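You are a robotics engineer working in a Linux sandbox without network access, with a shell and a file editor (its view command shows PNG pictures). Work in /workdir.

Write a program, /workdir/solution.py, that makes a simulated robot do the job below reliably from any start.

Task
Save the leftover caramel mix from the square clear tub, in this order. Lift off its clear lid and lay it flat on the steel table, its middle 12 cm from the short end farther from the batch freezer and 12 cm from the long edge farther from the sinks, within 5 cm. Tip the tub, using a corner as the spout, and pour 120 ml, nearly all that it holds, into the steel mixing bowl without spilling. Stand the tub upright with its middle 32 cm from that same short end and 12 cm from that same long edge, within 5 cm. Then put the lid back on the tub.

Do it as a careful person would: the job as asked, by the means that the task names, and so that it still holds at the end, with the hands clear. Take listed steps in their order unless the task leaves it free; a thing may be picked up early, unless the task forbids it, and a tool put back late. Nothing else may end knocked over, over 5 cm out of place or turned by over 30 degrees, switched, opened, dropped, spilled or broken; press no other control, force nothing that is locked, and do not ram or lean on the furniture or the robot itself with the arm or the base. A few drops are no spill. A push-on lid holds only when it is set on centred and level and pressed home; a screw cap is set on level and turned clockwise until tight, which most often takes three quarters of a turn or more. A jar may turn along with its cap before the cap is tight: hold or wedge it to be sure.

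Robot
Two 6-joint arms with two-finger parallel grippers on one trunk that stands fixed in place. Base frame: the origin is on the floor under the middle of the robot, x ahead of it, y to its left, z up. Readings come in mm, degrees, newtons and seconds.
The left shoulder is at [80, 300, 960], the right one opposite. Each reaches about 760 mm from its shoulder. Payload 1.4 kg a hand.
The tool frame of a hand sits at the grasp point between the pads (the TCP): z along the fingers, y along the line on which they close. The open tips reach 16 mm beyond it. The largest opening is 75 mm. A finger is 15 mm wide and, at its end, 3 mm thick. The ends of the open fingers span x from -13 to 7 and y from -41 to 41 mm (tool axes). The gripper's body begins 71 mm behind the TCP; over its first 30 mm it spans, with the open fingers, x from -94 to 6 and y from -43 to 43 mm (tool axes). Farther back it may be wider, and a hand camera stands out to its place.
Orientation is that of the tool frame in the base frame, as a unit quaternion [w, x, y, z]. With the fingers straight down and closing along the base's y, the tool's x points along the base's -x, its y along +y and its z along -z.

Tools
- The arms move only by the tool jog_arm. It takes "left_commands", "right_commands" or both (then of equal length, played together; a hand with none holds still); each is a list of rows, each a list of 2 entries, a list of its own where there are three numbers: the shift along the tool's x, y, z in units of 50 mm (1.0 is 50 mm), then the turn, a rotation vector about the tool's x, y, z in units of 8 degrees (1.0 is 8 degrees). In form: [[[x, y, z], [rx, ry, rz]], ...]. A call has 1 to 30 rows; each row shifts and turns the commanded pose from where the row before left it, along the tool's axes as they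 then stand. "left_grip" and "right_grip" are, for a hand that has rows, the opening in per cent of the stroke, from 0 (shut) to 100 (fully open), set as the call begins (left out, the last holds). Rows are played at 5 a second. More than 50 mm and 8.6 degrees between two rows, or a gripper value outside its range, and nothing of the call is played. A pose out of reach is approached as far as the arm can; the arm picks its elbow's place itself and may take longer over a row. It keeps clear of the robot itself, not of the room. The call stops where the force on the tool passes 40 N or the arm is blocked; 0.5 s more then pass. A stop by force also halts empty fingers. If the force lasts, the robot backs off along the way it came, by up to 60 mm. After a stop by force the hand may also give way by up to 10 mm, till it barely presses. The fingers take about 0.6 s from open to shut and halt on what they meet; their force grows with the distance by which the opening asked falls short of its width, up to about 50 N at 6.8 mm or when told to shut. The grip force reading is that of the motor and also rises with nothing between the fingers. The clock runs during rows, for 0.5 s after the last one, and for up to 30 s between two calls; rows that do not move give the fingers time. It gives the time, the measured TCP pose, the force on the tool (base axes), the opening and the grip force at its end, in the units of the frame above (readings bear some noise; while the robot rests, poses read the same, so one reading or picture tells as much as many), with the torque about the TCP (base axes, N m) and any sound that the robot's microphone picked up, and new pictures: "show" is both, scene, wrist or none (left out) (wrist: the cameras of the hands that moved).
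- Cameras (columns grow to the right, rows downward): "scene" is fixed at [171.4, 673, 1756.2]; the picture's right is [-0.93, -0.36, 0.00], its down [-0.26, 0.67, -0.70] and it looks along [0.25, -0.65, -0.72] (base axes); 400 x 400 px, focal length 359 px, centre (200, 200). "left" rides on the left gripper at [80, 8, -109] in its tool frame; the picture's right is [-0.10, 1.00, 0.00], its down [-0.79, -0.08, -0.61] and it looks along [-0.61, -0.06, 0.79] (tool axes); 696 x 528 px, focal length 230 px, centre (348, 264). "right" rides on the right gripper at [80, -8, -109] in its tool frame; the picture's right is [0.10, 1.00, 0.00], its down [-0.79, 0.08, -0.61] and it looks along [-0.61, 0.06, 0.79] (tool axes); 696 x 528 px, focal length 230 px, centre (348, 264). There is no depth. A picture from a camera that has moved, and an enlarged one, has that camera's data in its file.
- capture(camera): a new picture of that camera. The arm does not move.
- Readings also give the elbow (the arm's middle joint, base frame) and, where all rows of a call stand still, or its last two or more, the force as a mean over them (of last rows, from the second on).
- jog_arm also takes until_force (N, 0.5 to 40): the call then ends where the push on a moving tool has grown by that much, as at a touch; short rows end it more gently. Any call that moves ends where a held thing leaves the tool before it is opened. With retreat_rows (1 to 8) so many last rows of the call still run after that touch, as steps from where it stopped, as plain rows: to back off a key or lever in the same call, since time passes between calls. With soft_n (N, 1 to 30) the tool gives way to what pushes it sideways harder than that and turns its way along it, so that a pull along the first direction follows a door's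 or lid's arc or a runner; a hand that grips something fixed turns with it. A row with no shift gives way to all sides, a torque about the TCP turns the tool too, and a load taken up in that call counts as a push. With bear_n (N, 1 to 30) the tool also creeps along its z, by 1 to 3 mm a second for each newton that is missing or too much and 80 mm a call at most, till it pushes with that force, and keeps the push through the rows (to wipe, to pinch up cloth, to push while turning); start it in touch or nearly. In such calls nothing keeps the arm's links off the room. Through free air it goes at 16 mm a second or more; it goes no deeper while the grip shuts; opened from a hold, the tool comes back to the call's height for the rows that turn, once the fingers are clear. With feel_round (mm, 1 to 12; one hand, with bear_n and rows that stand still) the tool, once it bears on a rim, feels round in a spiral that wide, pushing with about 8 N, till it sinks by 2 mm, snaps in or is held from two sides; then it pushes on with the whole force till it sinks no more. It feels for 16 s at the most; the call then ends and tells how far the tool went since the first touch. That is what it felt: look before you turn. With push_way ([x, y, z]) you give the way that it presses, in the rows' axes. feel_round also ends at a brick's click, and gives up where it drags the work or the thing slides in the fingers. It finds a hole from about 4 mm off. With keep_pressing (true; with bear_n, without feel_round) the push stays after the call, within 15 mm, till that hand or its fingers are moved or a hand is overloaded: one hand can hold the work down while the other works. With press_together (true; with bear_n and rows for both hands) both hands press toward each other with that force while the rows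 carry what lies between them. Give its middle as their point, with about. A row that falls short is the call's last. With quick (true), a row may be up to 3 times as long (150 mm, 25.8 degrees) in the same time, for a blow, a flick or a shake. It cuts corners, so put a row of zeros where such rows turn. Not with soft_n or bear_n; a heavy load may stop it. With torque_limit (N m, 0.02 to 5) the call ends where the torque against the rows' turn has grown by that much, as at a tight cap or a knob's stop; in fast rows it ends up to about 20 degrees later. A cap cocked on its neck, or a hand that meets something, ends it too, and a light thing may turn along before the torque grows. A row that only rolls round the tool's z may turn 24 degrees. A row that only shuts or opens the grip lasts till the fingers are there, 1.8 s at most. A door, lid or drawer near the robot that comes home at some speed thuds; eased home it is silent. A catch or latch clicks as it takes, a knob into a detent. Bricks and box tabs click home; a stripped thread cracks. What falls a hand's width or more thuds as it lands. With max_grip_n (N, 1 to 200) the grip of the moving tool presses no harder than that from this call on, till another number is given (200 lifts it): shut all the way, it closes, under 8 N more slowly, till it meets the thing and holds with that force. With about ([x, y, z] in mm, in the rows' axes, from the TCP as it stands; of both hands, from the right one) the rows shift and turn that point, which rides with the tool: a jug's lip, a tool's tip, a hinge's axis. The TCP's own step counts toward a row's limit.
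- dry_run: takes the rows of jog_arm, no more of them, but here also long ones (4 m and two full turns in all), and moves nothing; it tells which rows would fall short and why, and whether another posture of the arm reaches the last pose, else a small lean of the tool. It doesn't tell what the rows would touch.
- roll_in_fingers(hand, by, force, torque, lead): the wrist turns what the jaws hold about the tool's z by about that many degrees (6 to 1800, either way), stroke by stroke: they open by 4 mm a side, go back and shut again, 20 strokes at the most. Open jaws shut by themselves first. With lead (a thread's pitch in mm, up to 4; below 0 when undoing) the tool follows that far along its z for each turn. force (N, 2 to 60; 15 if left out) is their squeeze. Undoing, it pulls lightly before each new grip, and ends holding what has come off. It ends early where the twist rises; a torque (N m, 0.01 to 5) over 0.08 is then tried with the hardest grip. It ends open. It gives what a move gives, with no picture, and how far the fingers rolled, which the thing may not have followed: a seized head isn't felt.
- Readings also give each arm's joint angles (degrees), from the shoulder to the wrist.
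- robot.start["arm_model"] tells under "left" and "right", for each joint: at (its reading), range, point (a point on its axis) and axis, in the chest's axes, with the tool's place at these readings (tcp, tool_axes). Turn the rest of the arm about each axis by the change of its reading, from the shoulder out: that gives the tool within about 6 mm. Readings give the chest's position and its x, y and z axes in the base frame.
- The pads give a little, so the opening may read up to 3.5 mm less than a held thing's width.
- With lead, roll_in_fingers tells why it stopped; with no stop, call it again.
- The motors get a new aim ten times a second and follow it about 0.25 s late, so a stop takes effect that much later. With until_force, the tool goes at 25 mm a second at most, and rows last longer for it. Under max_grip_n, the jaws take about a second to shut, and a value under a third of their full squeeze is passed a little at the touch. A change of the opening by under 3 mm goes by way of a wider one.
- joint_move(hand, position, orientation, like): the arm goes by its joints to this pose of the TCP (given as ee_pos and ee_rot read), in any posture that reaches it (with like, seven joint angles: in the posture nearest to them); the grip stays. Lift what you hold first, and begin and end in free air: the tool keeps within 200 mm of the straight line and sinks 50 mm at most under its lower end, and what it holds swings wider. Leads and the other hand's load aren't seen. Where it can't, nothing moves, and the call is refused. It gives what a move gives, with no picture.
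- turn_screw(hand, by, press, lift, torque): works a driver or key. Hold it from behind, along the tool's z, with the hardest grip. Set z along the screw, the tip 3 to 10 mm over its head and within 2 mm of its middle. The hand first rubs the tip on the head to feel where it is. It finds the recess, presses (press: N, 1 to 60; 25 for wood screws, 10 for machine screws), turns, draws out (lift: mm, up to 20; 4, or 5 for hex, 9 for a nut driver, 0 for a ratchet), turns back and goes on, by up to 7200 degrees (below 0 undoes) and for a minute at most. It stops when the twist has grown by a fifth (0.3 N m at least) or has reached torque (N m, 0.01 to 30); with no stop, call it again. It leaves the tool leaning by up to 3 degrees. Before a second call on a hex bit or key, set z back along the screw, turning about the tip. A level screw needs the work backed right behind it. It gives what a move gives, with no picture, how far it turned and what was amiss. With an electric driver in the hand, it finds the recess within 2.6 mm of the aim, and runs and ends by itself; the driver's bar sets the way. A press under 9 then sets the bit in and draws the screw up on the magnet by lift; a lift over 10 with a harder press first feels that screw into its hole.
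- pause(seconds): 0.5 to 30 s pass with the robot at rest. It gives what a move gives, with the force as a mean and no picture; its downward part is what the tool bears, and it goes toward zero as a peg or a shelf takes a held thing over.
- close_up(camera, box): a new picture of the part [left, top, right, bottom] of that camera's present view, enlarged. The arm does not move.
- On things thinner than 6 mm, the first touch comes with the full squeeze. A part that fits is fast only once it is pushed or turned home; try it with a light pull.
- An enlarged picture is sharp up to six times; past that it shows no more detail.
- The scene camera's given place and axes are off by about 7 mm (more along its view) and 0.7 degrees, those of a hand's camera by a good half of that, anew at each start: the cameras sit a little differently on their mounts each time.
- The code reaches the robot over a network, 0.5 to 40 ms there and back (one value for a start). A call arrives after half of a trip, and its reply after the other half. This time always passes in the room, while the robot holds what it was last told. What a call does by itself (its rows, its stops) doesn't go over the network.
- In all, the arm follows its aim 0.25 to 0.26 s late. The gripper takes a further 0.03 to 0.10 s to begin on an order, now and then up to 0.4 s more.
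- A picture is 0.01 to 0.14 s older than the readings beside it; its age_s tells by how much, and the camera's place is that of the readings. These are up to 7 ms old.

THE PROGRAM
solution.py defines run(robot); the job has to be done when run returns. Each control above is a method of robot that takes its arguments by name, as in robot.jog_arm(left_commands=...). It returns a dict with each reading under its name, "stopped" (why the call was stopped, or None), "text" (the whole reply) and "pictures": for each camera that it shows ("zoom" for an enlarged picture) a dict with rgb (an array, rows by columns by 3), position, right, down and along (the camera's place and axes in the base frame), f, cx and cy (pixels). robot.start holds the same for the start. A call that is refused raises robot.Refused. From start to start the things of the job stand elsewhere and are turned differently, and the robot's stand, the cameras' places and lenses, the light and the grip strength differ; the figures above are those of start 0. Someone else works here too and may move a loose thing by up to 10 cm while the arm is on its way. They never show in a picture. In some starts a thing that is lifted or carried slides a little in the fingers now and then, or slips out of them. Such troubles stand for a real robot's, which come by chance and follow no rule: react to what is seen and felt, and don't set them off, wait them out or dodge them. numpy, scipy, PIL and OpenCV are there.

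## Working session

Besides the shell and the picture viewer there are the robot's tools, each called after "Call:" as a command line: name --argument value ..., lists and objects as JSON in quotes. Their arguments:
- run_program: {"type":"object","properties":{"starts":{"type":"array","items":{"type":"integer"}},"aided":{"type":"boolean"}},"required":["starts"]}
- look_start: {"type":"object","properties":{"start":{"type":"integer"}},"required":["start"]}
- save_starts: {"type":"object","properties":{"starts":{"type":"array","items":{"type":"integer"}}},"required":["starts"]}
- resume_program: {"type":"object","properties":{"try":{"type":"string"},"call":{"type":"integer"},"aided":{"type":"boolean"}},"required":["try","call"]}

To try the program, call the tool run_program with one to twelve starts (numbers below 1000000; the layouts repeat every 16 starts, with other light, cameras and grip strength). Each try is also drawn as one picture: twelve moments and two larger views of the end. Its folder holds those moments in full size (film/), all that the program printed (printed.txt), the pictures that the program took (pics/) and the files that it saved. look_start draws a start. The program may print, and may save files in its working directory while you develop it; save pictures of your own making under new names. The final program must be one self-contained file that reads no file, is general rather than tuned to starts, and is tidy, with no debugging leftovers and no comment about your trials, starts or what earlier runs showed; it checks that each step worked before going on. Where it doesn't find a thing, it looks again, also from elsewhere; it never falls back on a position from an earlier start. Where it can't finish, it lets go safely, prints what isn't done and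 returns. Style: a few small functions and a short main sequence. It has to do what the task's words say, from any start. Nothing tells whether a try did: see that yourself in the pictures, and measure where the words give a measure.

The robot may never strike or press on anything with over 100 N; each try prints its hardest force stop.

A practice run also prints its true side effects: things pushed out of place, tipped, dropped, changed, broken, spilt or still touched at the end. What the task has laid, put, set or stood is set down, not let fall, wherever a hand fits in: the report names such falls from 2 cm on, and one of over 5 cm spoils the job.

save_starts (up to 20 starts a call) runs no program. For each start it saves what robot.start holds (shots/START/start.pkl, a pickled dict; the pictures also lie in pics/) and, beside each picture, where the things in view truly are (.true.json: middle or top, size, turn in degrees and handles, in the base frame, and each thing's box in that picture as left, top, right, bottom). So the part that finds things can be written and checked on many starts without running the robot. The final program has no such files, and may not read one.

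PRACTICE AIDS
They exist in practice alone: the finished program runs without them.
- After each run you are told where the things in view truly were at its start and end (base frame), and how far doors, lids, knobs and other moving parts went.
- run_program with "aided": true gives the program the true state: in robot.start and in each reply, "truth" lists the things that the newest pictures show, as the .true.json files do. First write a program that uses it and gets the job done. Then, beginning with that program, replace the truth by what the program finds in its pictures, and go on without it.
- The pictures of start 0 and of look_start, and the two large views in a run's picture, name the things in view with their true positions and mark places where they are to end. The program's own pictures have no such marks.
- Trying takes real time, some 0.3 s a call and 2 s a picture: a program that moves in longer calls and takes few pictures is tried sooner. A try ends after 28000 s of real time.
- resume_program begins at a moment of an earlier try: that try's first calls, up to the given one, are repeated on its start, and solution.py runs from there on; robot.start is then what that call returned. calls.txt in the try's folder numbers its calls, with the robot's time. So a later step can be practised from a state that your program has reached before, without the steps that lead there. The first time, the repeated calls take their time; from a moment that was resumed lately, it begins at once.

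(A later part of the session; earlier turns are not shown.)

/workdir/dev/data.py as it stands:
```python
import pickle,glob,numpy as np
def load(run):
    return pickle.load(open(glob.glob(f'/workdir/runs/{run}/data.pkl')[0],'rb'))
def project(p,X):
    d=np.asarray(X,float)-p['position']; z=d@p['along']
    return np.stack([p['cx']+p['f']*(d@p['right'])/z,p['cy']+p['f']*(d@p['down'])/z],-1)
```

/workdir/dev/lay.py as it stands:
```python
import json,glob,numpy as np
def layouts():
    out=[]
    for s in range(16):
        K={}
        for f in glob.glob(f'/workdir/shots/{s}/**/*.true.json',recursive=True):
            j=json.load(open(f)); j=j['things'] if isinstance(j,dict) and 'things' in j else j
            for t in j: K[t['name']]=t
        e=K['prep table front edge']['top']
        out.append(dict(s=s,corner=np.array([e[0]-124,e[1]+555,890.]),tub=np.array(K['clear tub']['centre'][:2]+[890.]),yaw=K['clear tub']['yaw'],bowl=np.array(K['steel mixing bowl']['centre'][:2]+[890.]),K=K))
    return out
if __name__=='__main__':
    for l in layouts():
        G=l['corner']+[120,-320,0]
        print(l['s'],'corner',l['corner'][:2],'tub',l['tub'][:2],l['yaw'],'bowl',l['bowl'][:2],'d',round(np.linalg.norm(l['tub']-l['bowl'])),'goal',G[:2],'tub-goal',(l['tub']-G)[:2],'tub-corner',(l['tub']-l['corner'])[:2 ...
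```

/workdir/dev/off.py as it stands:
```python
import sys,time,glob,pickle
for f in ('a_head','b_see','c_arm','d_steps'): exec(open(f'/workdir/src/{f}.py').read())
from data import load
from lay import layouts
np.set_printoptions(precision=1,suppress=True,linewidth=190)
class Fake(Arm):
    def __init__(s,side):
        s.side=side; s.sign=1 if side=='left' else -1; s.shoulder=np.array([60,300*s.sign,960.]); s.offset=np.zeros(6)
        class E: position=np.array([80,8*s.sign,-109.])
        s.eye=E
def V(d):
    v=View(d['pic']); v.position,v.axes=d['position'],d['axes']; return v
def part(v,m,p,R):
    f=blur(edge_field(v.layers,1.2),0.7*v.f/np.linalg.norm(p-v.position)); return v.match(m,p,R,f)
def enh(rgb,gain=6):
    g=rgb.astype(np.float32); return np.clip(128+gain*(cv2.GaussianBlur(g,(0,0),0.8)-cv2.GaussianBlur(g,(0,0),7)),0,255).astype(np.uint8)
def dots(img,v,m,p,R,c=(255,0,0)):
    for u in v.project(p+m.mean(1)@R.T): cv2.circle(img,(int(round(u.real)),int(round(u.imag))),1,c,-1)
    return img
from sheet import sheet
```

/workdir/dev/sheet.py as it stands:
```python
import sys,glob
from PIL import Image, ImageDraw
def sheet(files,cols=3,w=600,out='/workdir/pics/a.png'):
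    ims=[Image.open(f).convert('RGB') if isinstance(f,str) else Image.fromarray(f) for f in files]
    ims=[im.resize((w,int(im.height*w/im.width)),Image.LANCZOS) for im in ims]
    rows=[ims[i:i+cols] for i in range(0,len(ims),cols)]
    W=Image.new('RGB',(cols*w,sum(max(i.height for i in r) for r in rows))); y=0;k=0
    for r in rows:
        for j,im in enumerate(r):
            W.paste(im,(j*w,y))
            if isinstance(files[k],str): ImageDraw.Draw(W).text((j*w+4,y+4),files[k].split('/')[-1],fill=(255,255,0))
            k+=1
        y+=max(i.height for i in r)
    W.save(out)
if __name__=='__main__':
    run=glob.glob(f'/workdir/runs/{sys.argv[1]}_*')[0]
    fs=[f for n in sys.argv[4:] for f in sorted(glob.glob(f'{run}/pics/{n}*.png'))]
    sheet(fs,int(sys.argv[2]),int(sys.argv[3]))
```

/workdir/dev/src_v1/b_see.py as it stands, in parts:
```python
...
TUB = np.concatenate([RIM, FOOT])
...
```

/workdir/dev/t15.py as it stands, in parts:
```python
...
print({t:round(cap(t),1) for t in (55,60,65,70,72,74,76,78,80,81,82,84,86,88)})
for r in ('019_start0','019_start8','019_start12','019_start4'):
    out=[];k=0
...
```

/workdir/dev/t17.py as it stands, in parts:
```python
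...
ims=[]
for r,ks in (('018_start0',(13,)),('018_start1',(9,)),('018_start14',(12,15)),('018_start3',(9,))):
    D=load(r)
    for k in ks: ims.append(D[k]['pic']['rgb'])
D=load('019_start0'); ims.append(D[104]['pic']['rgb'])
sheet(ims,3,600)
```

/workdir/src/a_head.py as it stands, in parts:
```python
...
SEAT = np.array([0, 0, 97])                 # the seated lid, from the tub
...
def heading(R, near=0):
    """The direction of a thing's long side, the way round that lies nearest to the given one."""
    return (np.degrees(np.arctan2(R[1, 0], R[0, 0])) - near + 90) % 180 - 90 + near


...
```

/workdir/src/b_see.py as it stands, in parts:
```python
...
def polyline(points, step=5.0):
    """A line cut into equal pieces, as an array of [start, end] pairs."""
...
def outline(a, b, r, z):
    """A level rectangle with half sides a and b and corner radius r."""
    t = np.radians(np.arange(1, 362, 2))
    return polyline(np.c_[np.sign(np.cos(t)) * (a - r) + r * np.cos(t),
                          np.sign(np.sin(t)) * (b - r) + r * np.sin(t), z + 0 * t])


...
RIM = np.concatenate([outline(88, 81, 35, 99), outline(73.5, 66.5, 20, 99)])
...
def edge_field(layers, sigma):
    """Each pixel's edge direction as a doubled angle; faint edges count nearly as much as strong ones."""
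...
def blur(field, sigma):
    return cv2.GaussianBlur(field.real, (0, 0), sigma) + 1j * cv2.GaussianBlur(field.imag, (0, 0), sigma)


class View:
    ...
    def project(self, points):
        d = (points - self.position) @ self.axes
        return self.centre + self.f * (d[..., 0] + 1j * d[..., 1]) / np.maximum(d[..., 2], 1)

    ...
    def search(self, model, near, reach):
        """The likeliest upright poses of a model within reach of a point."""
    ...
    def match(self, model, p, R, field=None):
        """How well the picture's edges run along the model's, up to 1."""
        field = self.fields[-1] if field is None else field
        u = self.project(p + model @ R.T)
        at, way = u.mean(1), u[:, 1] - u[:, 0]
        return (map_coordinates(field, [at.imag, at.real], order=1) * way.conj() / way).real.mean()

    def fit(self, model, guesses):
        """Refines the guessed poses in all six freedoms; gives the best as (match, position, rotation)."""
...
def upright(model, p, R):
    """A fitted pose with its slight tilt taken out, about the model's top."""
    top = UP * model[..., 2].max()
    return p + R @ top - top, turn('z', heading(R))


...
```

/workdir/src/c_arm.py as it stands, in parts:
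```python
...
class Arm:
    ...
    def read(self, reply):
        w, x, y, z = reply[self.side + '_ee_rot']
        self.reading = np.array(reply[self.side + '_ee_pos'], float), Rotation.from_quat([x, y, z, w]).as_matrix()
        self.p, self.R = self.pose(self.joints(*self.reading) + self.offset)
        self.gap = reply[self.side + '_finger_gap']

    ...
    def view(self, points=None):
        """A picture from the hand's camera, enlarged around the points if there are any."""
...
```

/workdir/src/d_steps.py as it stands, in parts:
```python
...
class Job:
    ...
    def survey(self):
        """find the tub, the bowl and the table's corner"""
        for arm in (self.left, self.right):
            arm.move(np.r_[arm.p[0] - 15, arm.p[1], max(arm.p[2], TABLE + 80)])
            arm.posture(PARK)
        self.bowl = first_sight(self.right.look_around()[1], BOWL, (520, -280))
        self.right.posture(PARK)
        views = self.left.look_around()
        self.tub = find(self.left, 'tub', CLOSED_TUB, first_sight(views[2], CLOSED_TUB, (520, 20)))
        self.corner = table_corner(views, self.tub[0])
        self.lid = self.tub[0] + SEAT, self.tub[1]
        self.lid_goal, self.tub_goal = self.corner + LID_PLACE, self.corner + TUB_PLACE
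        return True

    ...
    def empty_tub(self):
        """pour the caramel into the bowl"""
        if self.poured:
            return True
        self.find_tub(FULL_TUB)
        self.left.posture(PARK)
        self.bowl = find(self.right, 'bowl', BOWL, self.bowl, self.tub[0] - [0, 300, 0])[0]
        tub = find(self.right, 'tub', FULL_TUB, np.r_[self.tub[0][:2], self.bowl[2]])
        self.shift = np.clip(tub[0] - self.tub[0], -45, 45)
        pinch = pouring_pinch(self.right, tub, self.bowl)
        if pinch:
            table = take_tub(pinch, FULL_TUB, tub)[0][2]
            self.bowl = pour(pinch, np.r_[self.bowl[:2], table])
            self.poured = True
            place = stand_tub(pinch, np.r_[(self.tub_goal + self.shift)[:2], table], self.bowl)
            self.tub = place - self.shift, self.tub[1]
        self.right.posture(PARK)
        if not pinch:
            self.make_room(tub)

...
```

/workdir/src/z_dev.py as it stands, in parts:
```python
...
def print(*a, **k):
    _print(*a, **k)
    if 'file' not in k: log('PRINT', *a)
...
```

View /workdir/pics/a.png

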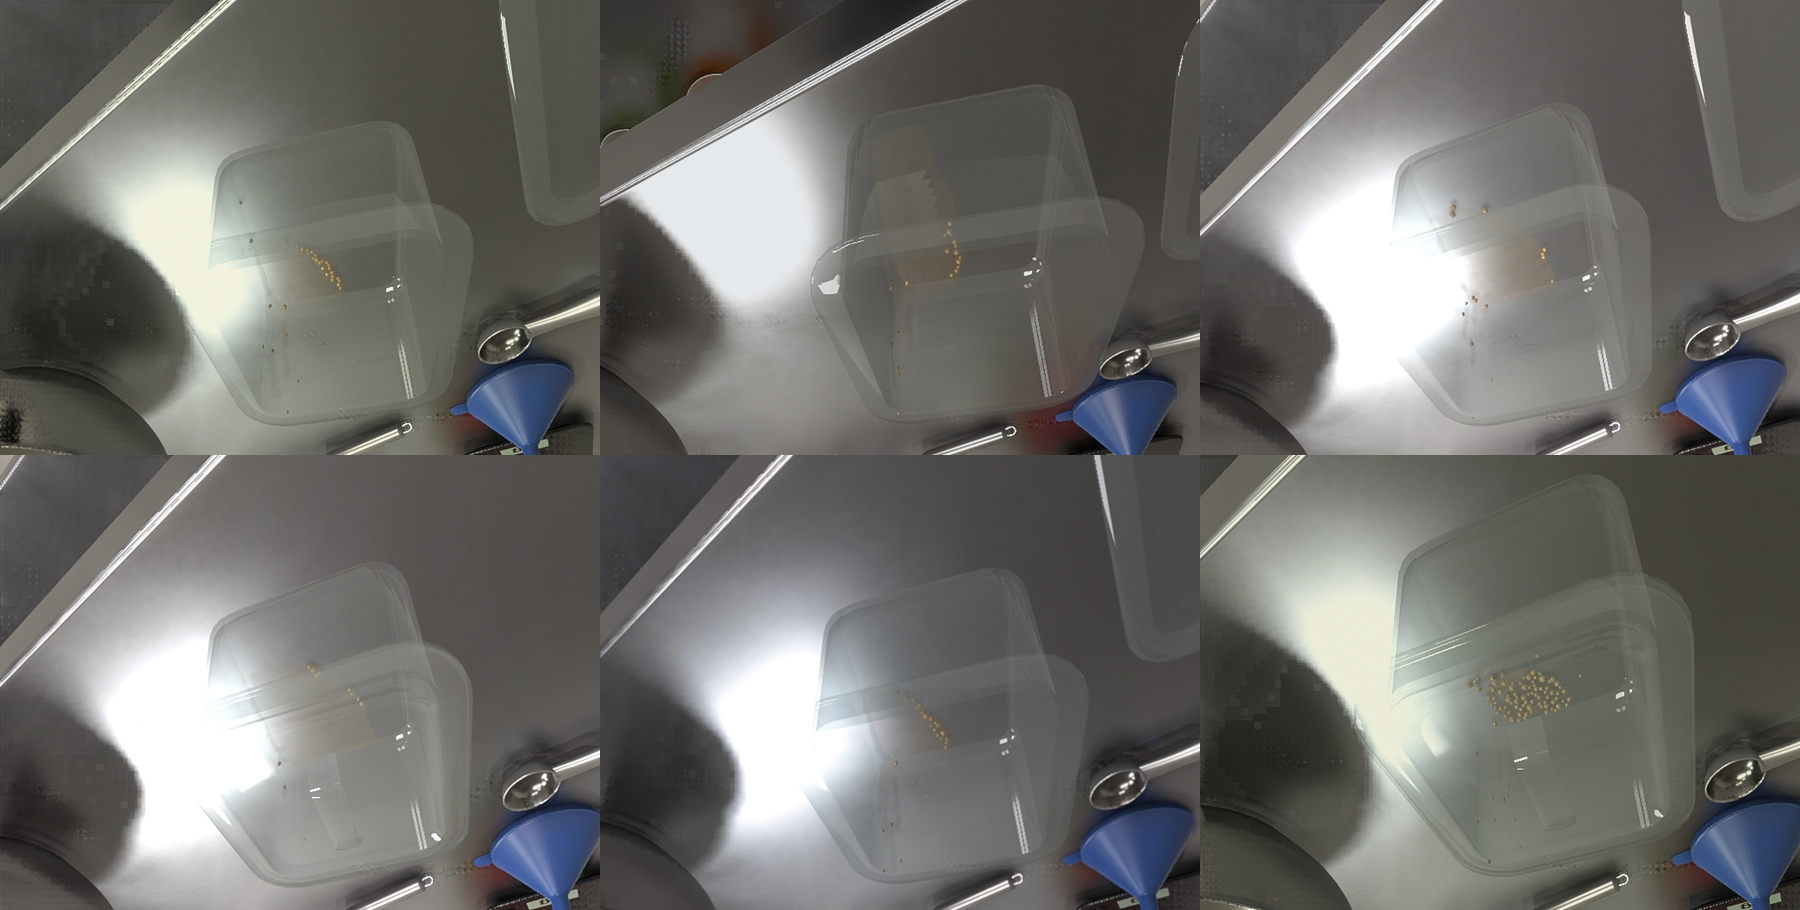

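```bash
cd /workdir/dev; cat > t18.py <<'E'
exec(open('off.py').read())
# best base ring, given the rim/lid fit
S=[]
for r in ('019_start0','019_start12','019_start8','019_start4'):
    for k,d in enumerate(load(r)):
        if d['who']=='spot' and d['name'] in('RIM','CLOSED_TUB','FULL_TUB') and d['result'][0]>0.45:
            v=V(d); _,p,R=d['result']; v.fields=[blur(edge_field(v.layers,1.2),0.7*v.f/np.linalg.norm(p-v.position))]; S.append((v,p,R,d['name']))
print(len(S))
def near(m,v,p,R,lim=0.0):
    mid=m.mean(1); w=m[:,1]-m[:,0]; n=np.c_[w[:,1],-w[:,0]]; n/=np.linalg.norm(n,axis=1,keepdims=True)
    c=(R.T@(v.position-p))[:2]-mid[:,:2]; c/=np.linalg.norm(c,axis=1,keepdims=True)
    return m[(n*c).sum(1)>lim]
res=[]
for a in range(62,70):
  for z in (0,2,4,6,8,11):
    for rr in (12,16,20):
        m=outline(a,a-7,rr,z); res.append((np.mean([v.match(near(m,v,p,R,0.2),p,R) for v,p,R,_ in S]),np.mean([v.match(m,p,R) for v,p,R,_ in S]),a,z,rr))
res.sort(reverse=True); print(np.array(res[:10]).round(2).tolist()); print(np.array(sorted(res,key=lambda r:-r[1])[:5]).round(2).tolist())
m=outline(res[0][2],res[0][2]-7,res[0][4],res[0][3]); print([(n[:3],round(v.match(near(m,v,p,R,0.2),p,R),2)) for v,p,R,n in S])
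ims=[]
for r in ('019_start0','019_start12'):
    D=load(r); ks=[k for k,d in enumerate(D) if d['name']=='RIM' and d['who'] in('probe','confirm')][-5:]
    print(r,ks)
    for k in ks[:4]:
        d=D[k]; v=V(d); _,p,R=d['result']; ims.append(dots(v.rgb.copy(),v,m,p,R))
sheet(ims,4,450)
E
python t18.py
```

```text
42
[[0.69, 0.38, 67.0, 6.0, 20.0], [0.67, 0.46, 68.0, 8.0, 20.0], [0.61, 0.35, 66.0, 4.0, 20.0], [0.6, 0.35, 65.0, 4.0, 16.0], [0.6, 0.34, 65.0, 4.0, 20.0], [0.6, 0.41, 67.0, 8.0, 20.0], [0.59, 0.34, 66.0, 6.0, 16.0], [0.59, 0.3, 64.0, 2.0, 16.0], [0.59, 0.3, 64.0, 2.0, 20.0], [0.58, 0.41, 69.0, 11.0, 20.0]]
[[0.67, 0.46, 68.0, 8.0, 20.0], [0.46, 0.44, 66.0, 11.0, 20.0], [0.43, 0.43, 66.0, 11.0, 12.0], [0.56, 0.42, 68.0, 8.0, 16.0], [0.39, 0.42, 66.0, 11.0, 16.0]]
[('CLO', np.float64(0.65)), ('FUL', np.float64(0.76)), ('FUL', np.float64(0.85)), ('FUL', np.float64(0.8)), ('FUL', np.float64(0.8)), ('RIM', np.float64(0.56)), ('RIM', np.float64(0.6)), ('RIM', np.float64(0.63)), ('RIM', np.float64(0.53)), ('RIM', np.float64(0.67)), ('RIM', np.float64(0.41)), ('RIM', np.float64(0.59)), ('RIM', np.float64(0.68)), ('CLO', np.float64(0.72)), ('FUL', np.float64(0.69)), ('FUL', np.float64(0.74)), ('FUL', np.float64(0.73)), ('FUL', np.float64(0.8)), ('RIM', np.float64(0.62)), ('RIM', np.float64(0.65)), ('RIM', np.float64(0.66)), ('RIM', np.float64(0.63)), ('CLO', np.float64(0.74)), ('FUL', np.float64(0.82)), ('FUL', np.float64(0.67)), ('RIM', np.float64(0.67)), ('RIM', np.float64(0.65)), ('RIM', np.float64(0.59)), ('RIM', np.float64(0.6)), ('RIM', np.float64(0.63)), ('RIM', np.float64(0.61)), ('RIM', np.float64(0.58)), ('CLO', np.float64(0.72)), ('FUL', np.float64(0.76)), ('FUL', np.float64(0.83)), ('RIM', np.float64(0.64)), ('RIM', np.float64(0.75)), ('RIM', np.float64(0.76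)), ('RIM', np.float64(0.79)), ('RIM', np.float64(0.76)), ('RIM', np.float64(0.78)), ('RIM', np.float64(0.69))]
019_start0 [92, 100, 101, 102, 103]
019_start12 [62, 63, 64, 65]
```

View /workdir/pics/a.png

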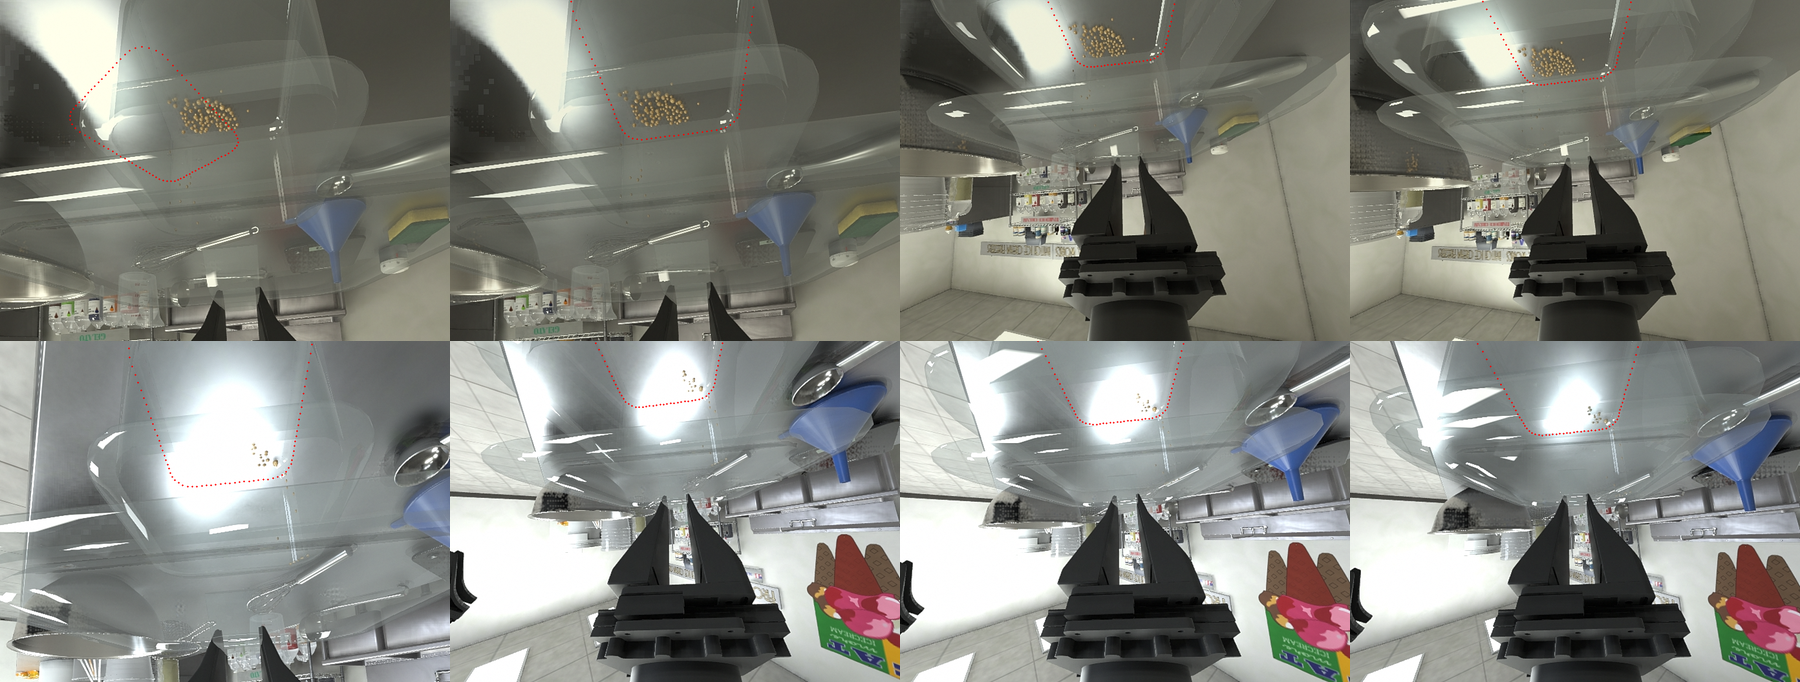

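```bash
cd /workdir; for r in 019_start0 019_start12 019_start4 019_start8; do echo $r; grep -E ' (hover|touch_down|take_tub) \[' runs/$r/log.txt | sed -E 's/^\[[^]]*\] +//; s/ rot .*//' | python -c "
import sys,re
prev=None;out=[]
for l in sys.stdin:
    m=re.match(r'(\w) (\S+) (\S+) \[(.*?)\] err \[(.*?)\]',l); who=m[2]+' '+m[3].replace('touch_down','hover'); e=[float(x) for x in m[5].split()]; z=float(m[4].split()[2])
    if who!=prev or z>pz+20: out.append(m[1]+' '+who+':')
    out[-1]+=f' {z:.0f}({e[0]:.0f},{e[1]:.0f},{e[2]:.0f})'; prev=who; pz=z
print('\n'.join(out[:9]))
"; done
```

```text
019_start0
l take_lid hover: 1059(-1,-1,-1) 1039(4,-3,-6) 1024(1,-1,-2) 1017(0,-1,1) 1012(0,0,-1) 1007(2,-2,3) 1002(2,-2,8)
l put_lid hover: 962(0,1,10) 942(2,-1,1) 927(0,-0,-0) 920(-0,-0,0) 915(-0,-0,0) 910(1,-0,2) 905(4,-1,6) 900(6,-1,12)
l slide_tub take_tub: 1068(-4,9,-8) 1045(-0,-2,2) 1021(3,-1,7) 975(-0,-1,4) 968(0,1,-1)
r empty_tub take_tub: 1066(3,2,5) 1042(-6,-3,-7) 1017(5,2,10) 971(2,0,0) 964(0,0,-0)
r stand_tub hover: 1014(3,4,-9) 994(0,1,-1) 979(0,-0,2) 972(0,0,7)
l slide_tub take_tub: 1067(3,1,5) 1040(-4,0,-4) 1016(3,-0,1) 970(1,0,-0) 963(0,-0,0)
l take_lid hover: 960(-4,2,-6) 940(4,2,6) 925(1,1,2) 918(1,-0,-0) 913(1,0,-0) 908(2,0,3) 903(6,0,8)
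l withdraw hover: 960(3,-0,5) 940(0,-2,1) 925(1,-0,0) 918(-1,-1,-0) 913(0,-0,0) 908(2,-0,4) 903(6,0,8)
l take_lid hover: 960(-4,-1,-6) 940(4,0,6) 925(0,-0,0) 918(0,-0,-1) 913(-0,-0,-1) 908(1,0,3) 903(4,-0,8)
019_start12
l take_lid hover: 1064(2,5,3) 1044(0,-2,-4) 1029(1,-1,-7) 1022(-1,-0,0) 1017(-1,-1,-1) 1012(-0,-2,3) 1007(1,-2,8)
l put_lid hover: 968(-2,-0,8) 948(1,0,1) 933(0,0,1) 926(-0,0,-1) 921(0,-0,0) 916(-0,0,0) 911(2,0,4) 906(5,0,9)
l slide_tub take_tub: 1074(-2,8,-5) 1050(-0,-2,1) 1026(3,0,7) 980(1,1,3) 973(-2,0,-2)
r empty_tub take_tub: 1063(-0,4,-6) 1044(-2,-2,8) 1019(0,-2,5) 974(0,-2,1) 966(-0,0,-1)
r stand_tub hover: 1016(-2,4,3) 996(0,1,-3) 981(1,2,-0) 974(1,2,6)
l take_lid hover: 963(-5,0,-7) 943(4,1,4) 928(0,0,1) 921(-1,0,-0) 916(-1,0,-0) 911(1,1,3) 906(5,-0,8)
l take_lid hover: 962(-7,0,-6) 942(4,1,6) 928(1,0,0) 920(-0,-0,-0) 916(0,-0,-1) 910(2,0,3) 906(6,0,8)
l put_lid hover: 1060(3,-2,1) 1040(1,-2,-3) 1026(1,-1,-4) 1018(1,-1,2) 1014(1,-1,6)
019_start4
l take_lid hover: 1059(-3,-4,-0) 1039(-1,-1,5) 1024(1,-0,-2) 1017(1,-1,1) 1012(1,-1,3) 1007(4,-2,8)
l put_lid hover: 963(0,-0,11) 943(0,-0,2) 928(-1,-0,1) 921(1,-0,-0) 916(2,-0,3) 911(4,-0,7)
r empty_tub take_tub: 1067(-2,-2,-10) 1044(-6,2,3) 1020(4,-2,9) 974(2,-0,1) 967(0,-1,3)
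r stand_tub hover: 1017(-0,-3,6) 997(3,2,1) 982(8,5,14) 975(7,5,20)
019_start8
l take_lid hover: 1054(-1,5,-2) 1034(0,-0,4) 1019(1,-2,-4) 1012(4,-2,-2) 1007(5,-2,2) 1002(6,-3,7)
l put_lid hover: 959(1,-2,16) 939(-0,1,3) 924(-0,0,0) 917(3,0,6) 912(5,0,10)
r empty_tub take_tub: 1066(1,3,-2) 1047(0,1,-7) 1023(-2,-1,14) 979(-2,-1,-2) 972(0,-1,1)
r stand_tub hover: 1022(-2,-2,1) 1002(-0,0,-0) 986(2,2,6) 980(5,5,12)
l slide_tub take_tub: 1069(-1,-0,0) 1069(-1,-0,0)
```

```bash
cd /workdir/dev; cat > t19.py <<'E'
exec(open('off.py').read())
ims=[]
for r in ('019_start0','019_start8','019_start12','019_start4'):
    k=0
    for d in load(r):
        if d['who']!='pool': continue
        pp,pR,half=d['pinch']; hp,hR=d['hand']; T=hR@pR.T; o=hp-T@pp; v=V(d)
        corner=o+T@np.r_[(half-30)*[1,-1],15]; u=v.project(corner); dist=np.linalg.norm(corner-v.position)
        rgb=cv2.GaussianBlur(v.rgb,(0,0),1).astype(float); warm=(rgb[...,0]-rgb[...,2])/(rgb.sum(2)+30)
        x,y=int(u.real),int(u.imag); h=85
        if k in (0,2,3,4,5):
            a=v.rgb[max(y-h,0):y+h,x-h:x+h].copy(); w=warm[max(y-h,0):y+h,x-h:x+h]; w=np.clip((w-np.median(w))*1500+60,0,255).astype(np.uint8)
            cv2.circle(a,(h,y-max(y-h,0)),2,(255,0,0),-1)
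            ims.append(np.concatenate([a,np.stack([w]*3,-1)],1))
        k+=1
sheet(ims,5,360)
E
python t19.py
```

```text
(no output)
```

View /workdir/pics/a.png

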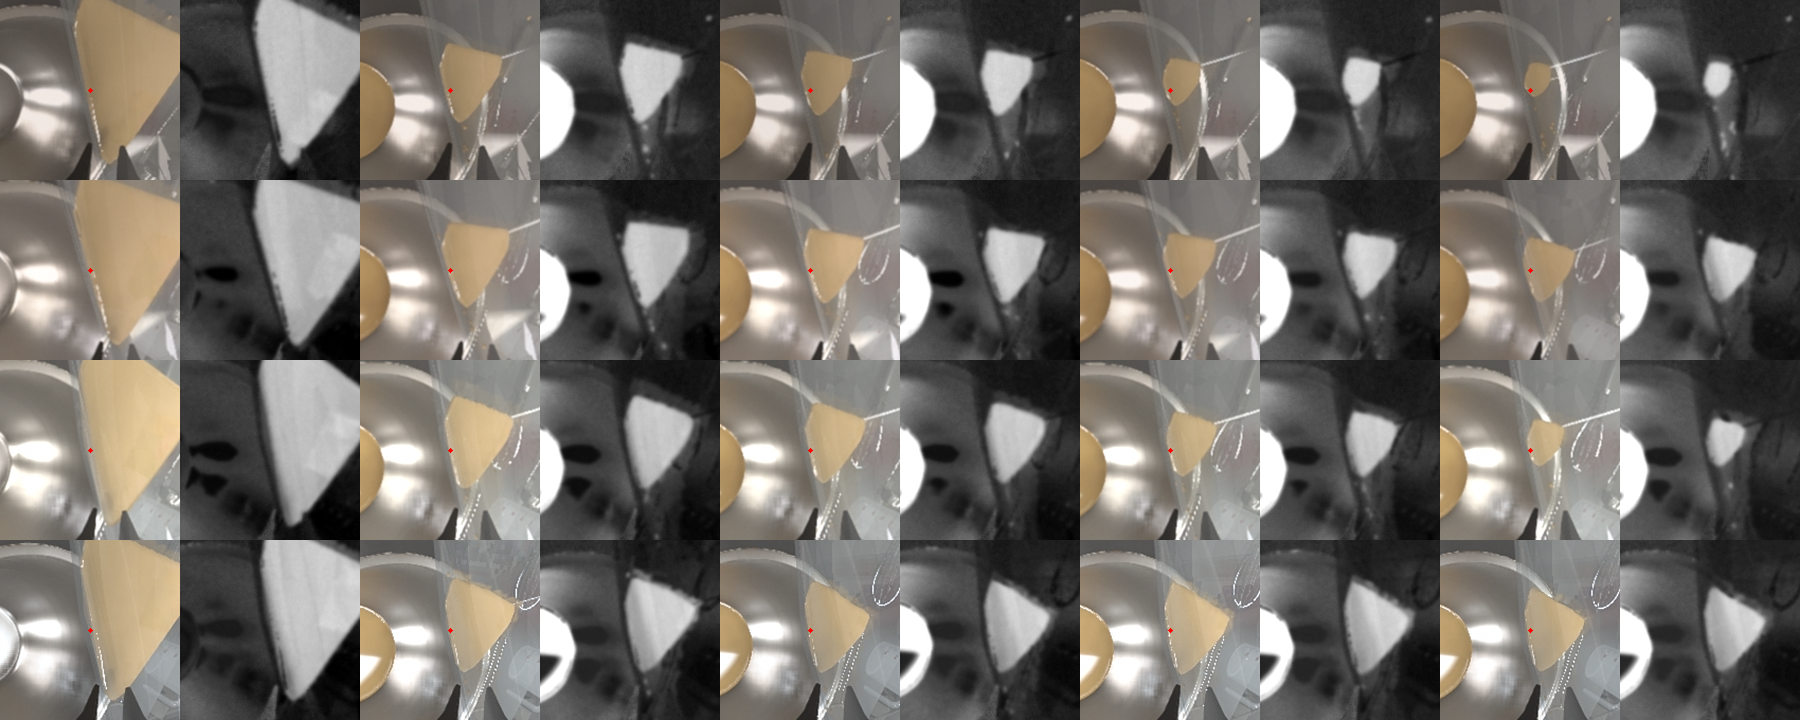

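```bash
cd /workdir/dev; cat > t20.py <<'E'
exec(open('off.py').read())
for r in ('019_start0','019_start8','019_start12','019_start4'):
    out=[];k=0
    for d in load(r):
        if d['who']!='pool': continue
        pp,pR,half=d['pinch']; hp,hR=d['hand']; T=hR@pR.T; o=hp-T@pp; v=V(d)
        corner=o+T@np.r_[(half-35)*[1,-1],15]; u=v.project(corner); s=np.linalg.norm(corner-v.position)/v.f
        rgb=cv2.GaussianBlur(v.rgb,(0,0),1).astype(float); warm=(rgb[...,0]-rgb[...,2])/(rgb.sum(2)+30)
        a=[]
        for thr in (0.045,0.06):
            lab=cv2.connectedComponents(np.uint8(warm>np.median(warm)+thr),connectivity=4)[1]
            near=np.abs(np.add.outer(1j*np.arange(528),np.arange(696))-u)*s<25
            c=np.bincount(lab[near],minlength=2); c[0]=0; a.append(int((lab==c.argmax()).sum()*s*s) if c.any() else 0)
        out.append((69+3*k+d['truth']['clear tub']['tilt']-45,*a,round((a[1]/171)**1.5))); k+=1
    print(r,np.round(pp),out)
FOOT=outline(68,61,20,8); TUB=np.concatenate([RIM,FOOT])
for r in ('019_start0','019_start12','019_start8','019_start4'):
    n=0
    for k,d in enumerate(load(r)):
        if d['who'] in('spot','confirm') and (d['name'] in('RIM','CLOSED_TUB','FULL_TUB') or d['name']=='LID' and d['result'][1][2]>950) and d['result'][0]>0.35:
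            if d['name']=='RIM' and d['who']=='spot':
                n+=1
                if n>2: continue
            v=V(d); s0,p,R=d['result']; m=globals()[d['name']]; p,R=upright(m,p,R)
            if d['name']=='LID': p=p-SEAT
            s,p1,R1=v.fit(TUB,[(p,R),*v.search(TUB,p,110)]); p1,R1=upright(TUB,p1,R1)
            f=v.search(FOOT,p,110)[0]
            print(r[-7:],k,d['who'],d['name'],f'{s0:.2f} -> {s:.2f}',p1-p,'foot',f[0]-p,round(heading(f[1],heading(R))-heading(R)),flush=True)
E
python t20.py
```

```text
019_start0 [  8. -61.  73.] [(70, 7256, 6981, 261), (74, 2769, 2589, 59), (77, 2115, 1955, 39), (80, 1504, 1415, 24), (83, 943, 812, 10), (86, 503, 447, 4), (88, 204, 155, 1), (92, 156, 122, 1)]
019_start8 [  8. -61.  77.] [(70, 7505, 7214, 274), (73, 3086, 2940, 71), (76, 2337, 2197, 46), (77, 1808, 1689, 31), (80, 1431, 1324, 22), (79, 1364, 1239, 20), (82, 1026, 911, 12), (82, 398, 321, 3)]
019_start12 [  8. -68.  73.] [(68, 7543, 7263, 277), (71, 3208, 3009, 74), (74, 2365, 2218, 47), (77, 1841, 1711, 32), (80, 1296, 1204, 19), (83, 755, 680, 8), (86, 290, 249, 2), (89, 137, 107, 0)]
019_start4 [  8. -61.  73.] [(70, 7392, 7058, 265), (73, 2809, 2611, 60), (71, 2680, 2489, 56), (71, 2294, 2125, 44), (74, 2332, 2137, 44), (76, 1932, 1794, 34), (76, 1866, 1695, 31), (79, 1510, 1391, 23)]
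_start0 2 spot CLOSED_TUB 0.71 -> 0.66 [ 1.  -0.9  0.1] foot [ 6. -2.  0.] 0
_start0 3 spot LID 0.65 -> 0.64 [ 1.4 -1.   0.3] foot [ 6. -2.  0.] 0
_start0 4 confirm LID 0.53 -> 0.57 [ 4.7 -0.5 -0.5] foot [ 6. -2.  0.] 0
_start0 10 spot FULL_TUB 0.71 -> 0.66 [ 0.8 -1.3 -0.8] foot [ 6. -2.  0.] 0
_start0 12 spot FULL_TUB 0.67 -> 0.64 [ 1.   0.7 -0.6] foot [4. 4. 0.] 1
_start0 13 confirm FULL_TUB 0.43 -> 0.42 [14.9 -6.1 -2.9] foot [ 8. -4.  0.] 1
_start0 19 spot FULL_TUB 0.65 -> 0.65 [ 0.6 -0.8 -0.9] foot [ 4. -4.  0.] 0
_start0 21 spot FULL_TUB 0.71 -> 0.69 [ 1.6  1.  -1.3] foot [4. 4. 0.] 0
_start0 22 confirm FULL_TUB 0.41 -> 0.39 [4.7 2.2 0.2] foot [10.  4.  0.] 0
_start0 44 spot RIM 0.52 -> 0.43 [-0.3  0.3  0.2] foot [-46. -34.   0.] 28
_start0 45 confirm RIM 0.53 -> 0.42 [ 0.7 -0.6  1.5] foot [106. -84.   0.] -24
_start0 51 spot RIM 0.56 -> 0.47 [ 0.2 -0.2 -0.3] foot [-32. -60.   0.] 1
_start0 104 spot LID 0.55 -> 0.49 [ 1.9 -0.9  0.9] foot [-26. -70.   0.] 3
start12 2 spot CLOSED_TUB 0.56 -> 0.61 [-1.1  0.1  3.4] foot [ 6. -4.  0.] 1
start12 3 spot LID 0.60 -> 0.62 [ 0.7 -1.5  1.3] foot [ 4. -4.  0.] 2
start12 4 confirm LID 0.46 -> 0.51 [ 0.6 -5.1  0.7] foot [ 2. -8.  0.] 2
start12 10 spot FULL_TUB 0.64 -> 0.63 [-0.5  0.7  1.3] foot [ 6. -4.  0.] -1
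start12 12 spot FULL_TUB 0.73 -> 0.67 [ 1.4  0.5 -0.6] foot [6. 4. 0.] -1
start12 13 confirm FULL_TUB 0.45 -> 0.44 [ 6.2  1.9 -1.6] foot [ 6. -2.  0.] 2
start12 19 spot FULL_TUB 0.65 -> 0.61 [ 7.6 -2.7 -4. ] foot [ 6. -4.  0.] -1
start12 21 spot FULL_TUB 0.65 -> 0.62 [ 0.9  0.6 -0. ] foot [6. 6. 0.] -1
start12 22 confirm FULL_TUB 0.53 -> 0.53 [ 8.   4.7 -0.5] foot [10.  6.  0.] 0
start12 44 spot RIM 0.51 -> 0.48 [-0.2  0.1  0.3] foot [ -46. -110.    0.] 17
start12 46 spot RIM 0.49 -> 0.46 [-0.1 -0.1 -0.2] foot [ -26. -110.    0.] -71
start12 66 spot LID 0.55 -> 0.55 [-0.8 -0.6  2.7] foot [ -54. -110.    0.] 16
_start8 2 spot CLOSED_TUB 0.62 -> 0.62 [ 3.7 -1.  -0.4] foot [ 8. -4.  0.] 1
_start8 3 spot LID 0.56 -> 0.64 [ 5.9 -3.8 -2.4] foot [ 8. -4.  0.] 1
_start8 4 confirm LID 0.50 -> 0.54 [ 1.7 -2.5  1.4] foot [ 4. -4.  0.] -3
_start8 10 spot FULL_TUB 0.66 -> 0.65 [ 1.4 -1.  -0.6] foot [ 6. -4.  0.] 0
_start8 12 spot FULL_TUB 0.67 -> 0.60 [1.2 0.7 0.1] foot [6. 4. 0.] 0
_start8 13 confirm FULL_TUB 0.47 -> 0.48 [ 8.6 -9.   0.1] foot [12. -4.  0.] -1
_start8 35 spot RIM 0.50 -> 0.49 [ 0.5 -0.3 -0. ] foot [ -86. -110.    0.] 14
_start8 36 spot RIM 0.58 -> 0.54 [ 0.3 -0.1 -0.2] foot [-20.  -4.   0.] 2
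_start4 2 spot CLOSED_TUB 0.63 -> 0.59 [12.6 -6.4 -5. ] foot [ 8. -6.  0.] 2
_start4 3 spot LID 0.58 -> 0.53 [ 0.8 -0.6  2.5] foot [ 8. -4.  0.] -3
_start4 4 confirm LID 0.51 -> 0.59 [ 4.3 -1.7 -0.8] foot [ 8. -4.  0.] 1
_start4 10 spot FULL_TUB 0.62 -> 0.58 [ 1.  -0.7 -1.1] foot [ 8. -4.  0.] 0
_start4 12 spot FULL_TUB 0.76 -> 0.71 [ 0.  -0.   0.3] foot [6. 2. 0.] 1
_start4 13 confirm FULL_TUB 0.46 -> 0.46 [7.8 0.1 0.6] foot [12.  2.  0.] 0
_start4 35 spot RIM 0.50 -> 0.47 [ 1.3 -0.7 -0.6] foot [-102. -110.    0.] -64
_start4 36 spot RIM 0.59 -> 0.57 [ 1.  -0.5 -0.7] foot [  4. -14.   0.] 0
```

```bash
cd /workdir/dev; cat > t21.py <<'E'
exec(open('off.py').read())
BODY=np.concatenate([outline(67,60,20,6),outline(68.5,61.5,20,11),outline(72.5,65.5,20,80)])[:,0]
def sil(view,p,R,BODY=BODY):
    u=view.project(p+BODY@R.T)
    hull=BODY[cv2.convexHull(np.float32(np.c_[u.real,u.imag]),returnPoints=False).ravel()]
    line=polyline(np.r_[hull,hull[:1]]); return line[line[...,2].max(1)<75]
def off(view,p,R,reach,step,mm):
    m=sil(view,p,R); f=blur(edge_field(view.layers,1.2),mm*view.f/np.linalg.norm(p-view.position))
    g=np.arange(-reach,reach+1,step); S=np.array([[view.match(m,p+[x,y,0],R,f) for y in g] for x in g])
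    i,j=np.unravel_index(S.argmax(),S.shape); far=np.hypot(*np.meshgrid(g-g[i],g-g[j],indexing='ij'))>12
    return g[i],g[j],round(S.max(),2),round(S[far].max(),2)
ims=[]
for r in ('019_start0','019_start12','019_start8','019_start4','018_start14','018_start1','018_start3'):
    n=0
    for k,d in enumerate(load(r)):
        if d['who'] in('spot','find') and (d['name'] in('RIM','CLOSED_TUB','FULL_TUB','TUB') or d['name']=='LID' and d['result'][1][2]>950) and d['result'][0]>0.35:
            if d['name'] in('RIM','FULL_TUB'):
                n+=1
                if n%3: continue
            v=V(d); s0,p,R=d['result']
            if d['name']=='LID': p=p-R@SEAT
            t=time.time(); print(r[-7:],k,d['name'],f'{s0:.2f}',*off(v,p,R,100,4,1.5),'|',*off(v,p,R,20,1,0.7),f'{time.time()-t:.1f}s',flush=True)
            if d['name']=='LID': ims.append(dots(v.rgb.copy(),v,sil(v,p,R),p,R))
sheet(ims,3,500)
E
python t21.py
```

```text
_start0 2 CLOSED_TUB 0.71 0 0 0.58 0.45 | 1 -1 0.74 0.52 0.3s
_start0 3 LID 0.65 4 -4 0.5 0.42 | 6 -1 0.62 0.42 0.3s
_start0 19 FULL_TUB 0.65 0 0 0.59 0.47 | 7 -1 0.71 0.5 0.3s
_start0 51 RIM 0.56 0 0 0.5 0.38 | 0 0 0.65 0.25 0.3s
_start0 69 RIM 0.53 0 0 0.51 0.35 | 0 0 0.69 0.23 0.3s
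_start0 94 RIM 0.55 0 0 0.5 0.42 | 0 0 0.68 0.24 0.3s
_start0 104 LID 0.55 0 0 0.5 0.45 | 0 1 0.72 0.25 0.2s
start12 2 CLOSED_TUB 0.56 8 -4 0.61 0.44 | 7 -4 0.74 0.52 0.3s
start12 3 LID 0.60 8 -4 0.43 0.37 | 6 -4 0.57 0.42 0.3s
start12 19 FULL_TUB 0.65 -8 0 0.52 0.48 | 6 -3 0.69 0.58 0.3s
start12 46 RIM 0.49 0 0 0.62 0.42 | 0 0 0.77 0.43 0.3s
start12 66 LID 0.55 4 -4 0.54 0.45 | -1 -1 0.66 0.45 0.3s
_start8 2 CLOSED_TUB 0.62 8 -4 0.67 0.49 | 7 -4 0.78 0.57 0.3s
_start8 3 LID 0.56 8 -4 0.6 0.4 | 7 -4 0.72 0.47 0.3s
_start8 35 RIM 0.50 0 0 0.66 0.35 | 1 0 0.81 0.43 0.3s
_start8 38 RIM 0.56 0 0 0.63 0.38 | 1 0 0.8 0.38 0.2s
_start8 41 RIM 0.57 0 0 0.63 0.39 | 1 0 0.83 0.38 0.3s
_start4 2 CLOSED_TUB 0.63 8 -4 0.61 0.49 | 8 -5 0.67 0.57 0.3s
_start4 3 LID 0.58 8 -4 0.45 0.34 | 8 -4 0.49 0.38 0.3s
_start4 35 RIM 0.50 0 0 0.6 0.48 | 2 -1 0.76 0.52 0.3s
_start4 38 RIM 0.60 0 0 0.73 0.43 | 0 0 0.86 0.57 0.2s
_start4 41 RIM 0.60 0 0 0.69 0.41 | 1 0 0.86 0.51 0.3s
start14 2 CLOSED_TUB 0.67 4 -4 0.61 0.58 | 2 -1 0.79 0.63 0.3s
start14 6 TUB 0.69 8 4 0.73 0.51 | 2 1 0.89 0.53 0.3s
start14 10 TUB 0.51 8 0 0.51 0.44 | 2 0 0.7 0.34 0.3s
start14 12 TUB 0.41 0 0 0.52 0.46 | 1 1 0.66 0.33 0.3s
start14 15 CLOSED_TUB 0.47 -16 -72 0.43 0.42 | 1 -1 0.67 0.28 0.3s
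_start1 2 CLOSED_TUB 0.66 4 0 0.6 0.44 | 7 -1 0.7 0.52 0.3s
_start1 6 TUB 0.61 0 0 0.65 0.42 | 1 1 0.83 0.48 0.3s
_start1 9 TUB 0.46 4 0 0.6 0.41 | 2 -1 0.83 0.44 0.3s
_start3 2 CLOSED_TUB 0.59 8 -4 0.72 0.48 | 8 -3 0.79 0.53 0.3s
_start3 6 TUB 0.54 4 4 0.67 0.48 | 0 -1 0.84 0.49 0.3s
_start3 9 TUB 0.43 0 0 0.6 0.42 | 0 0 0.77 0.26 0.3s
```

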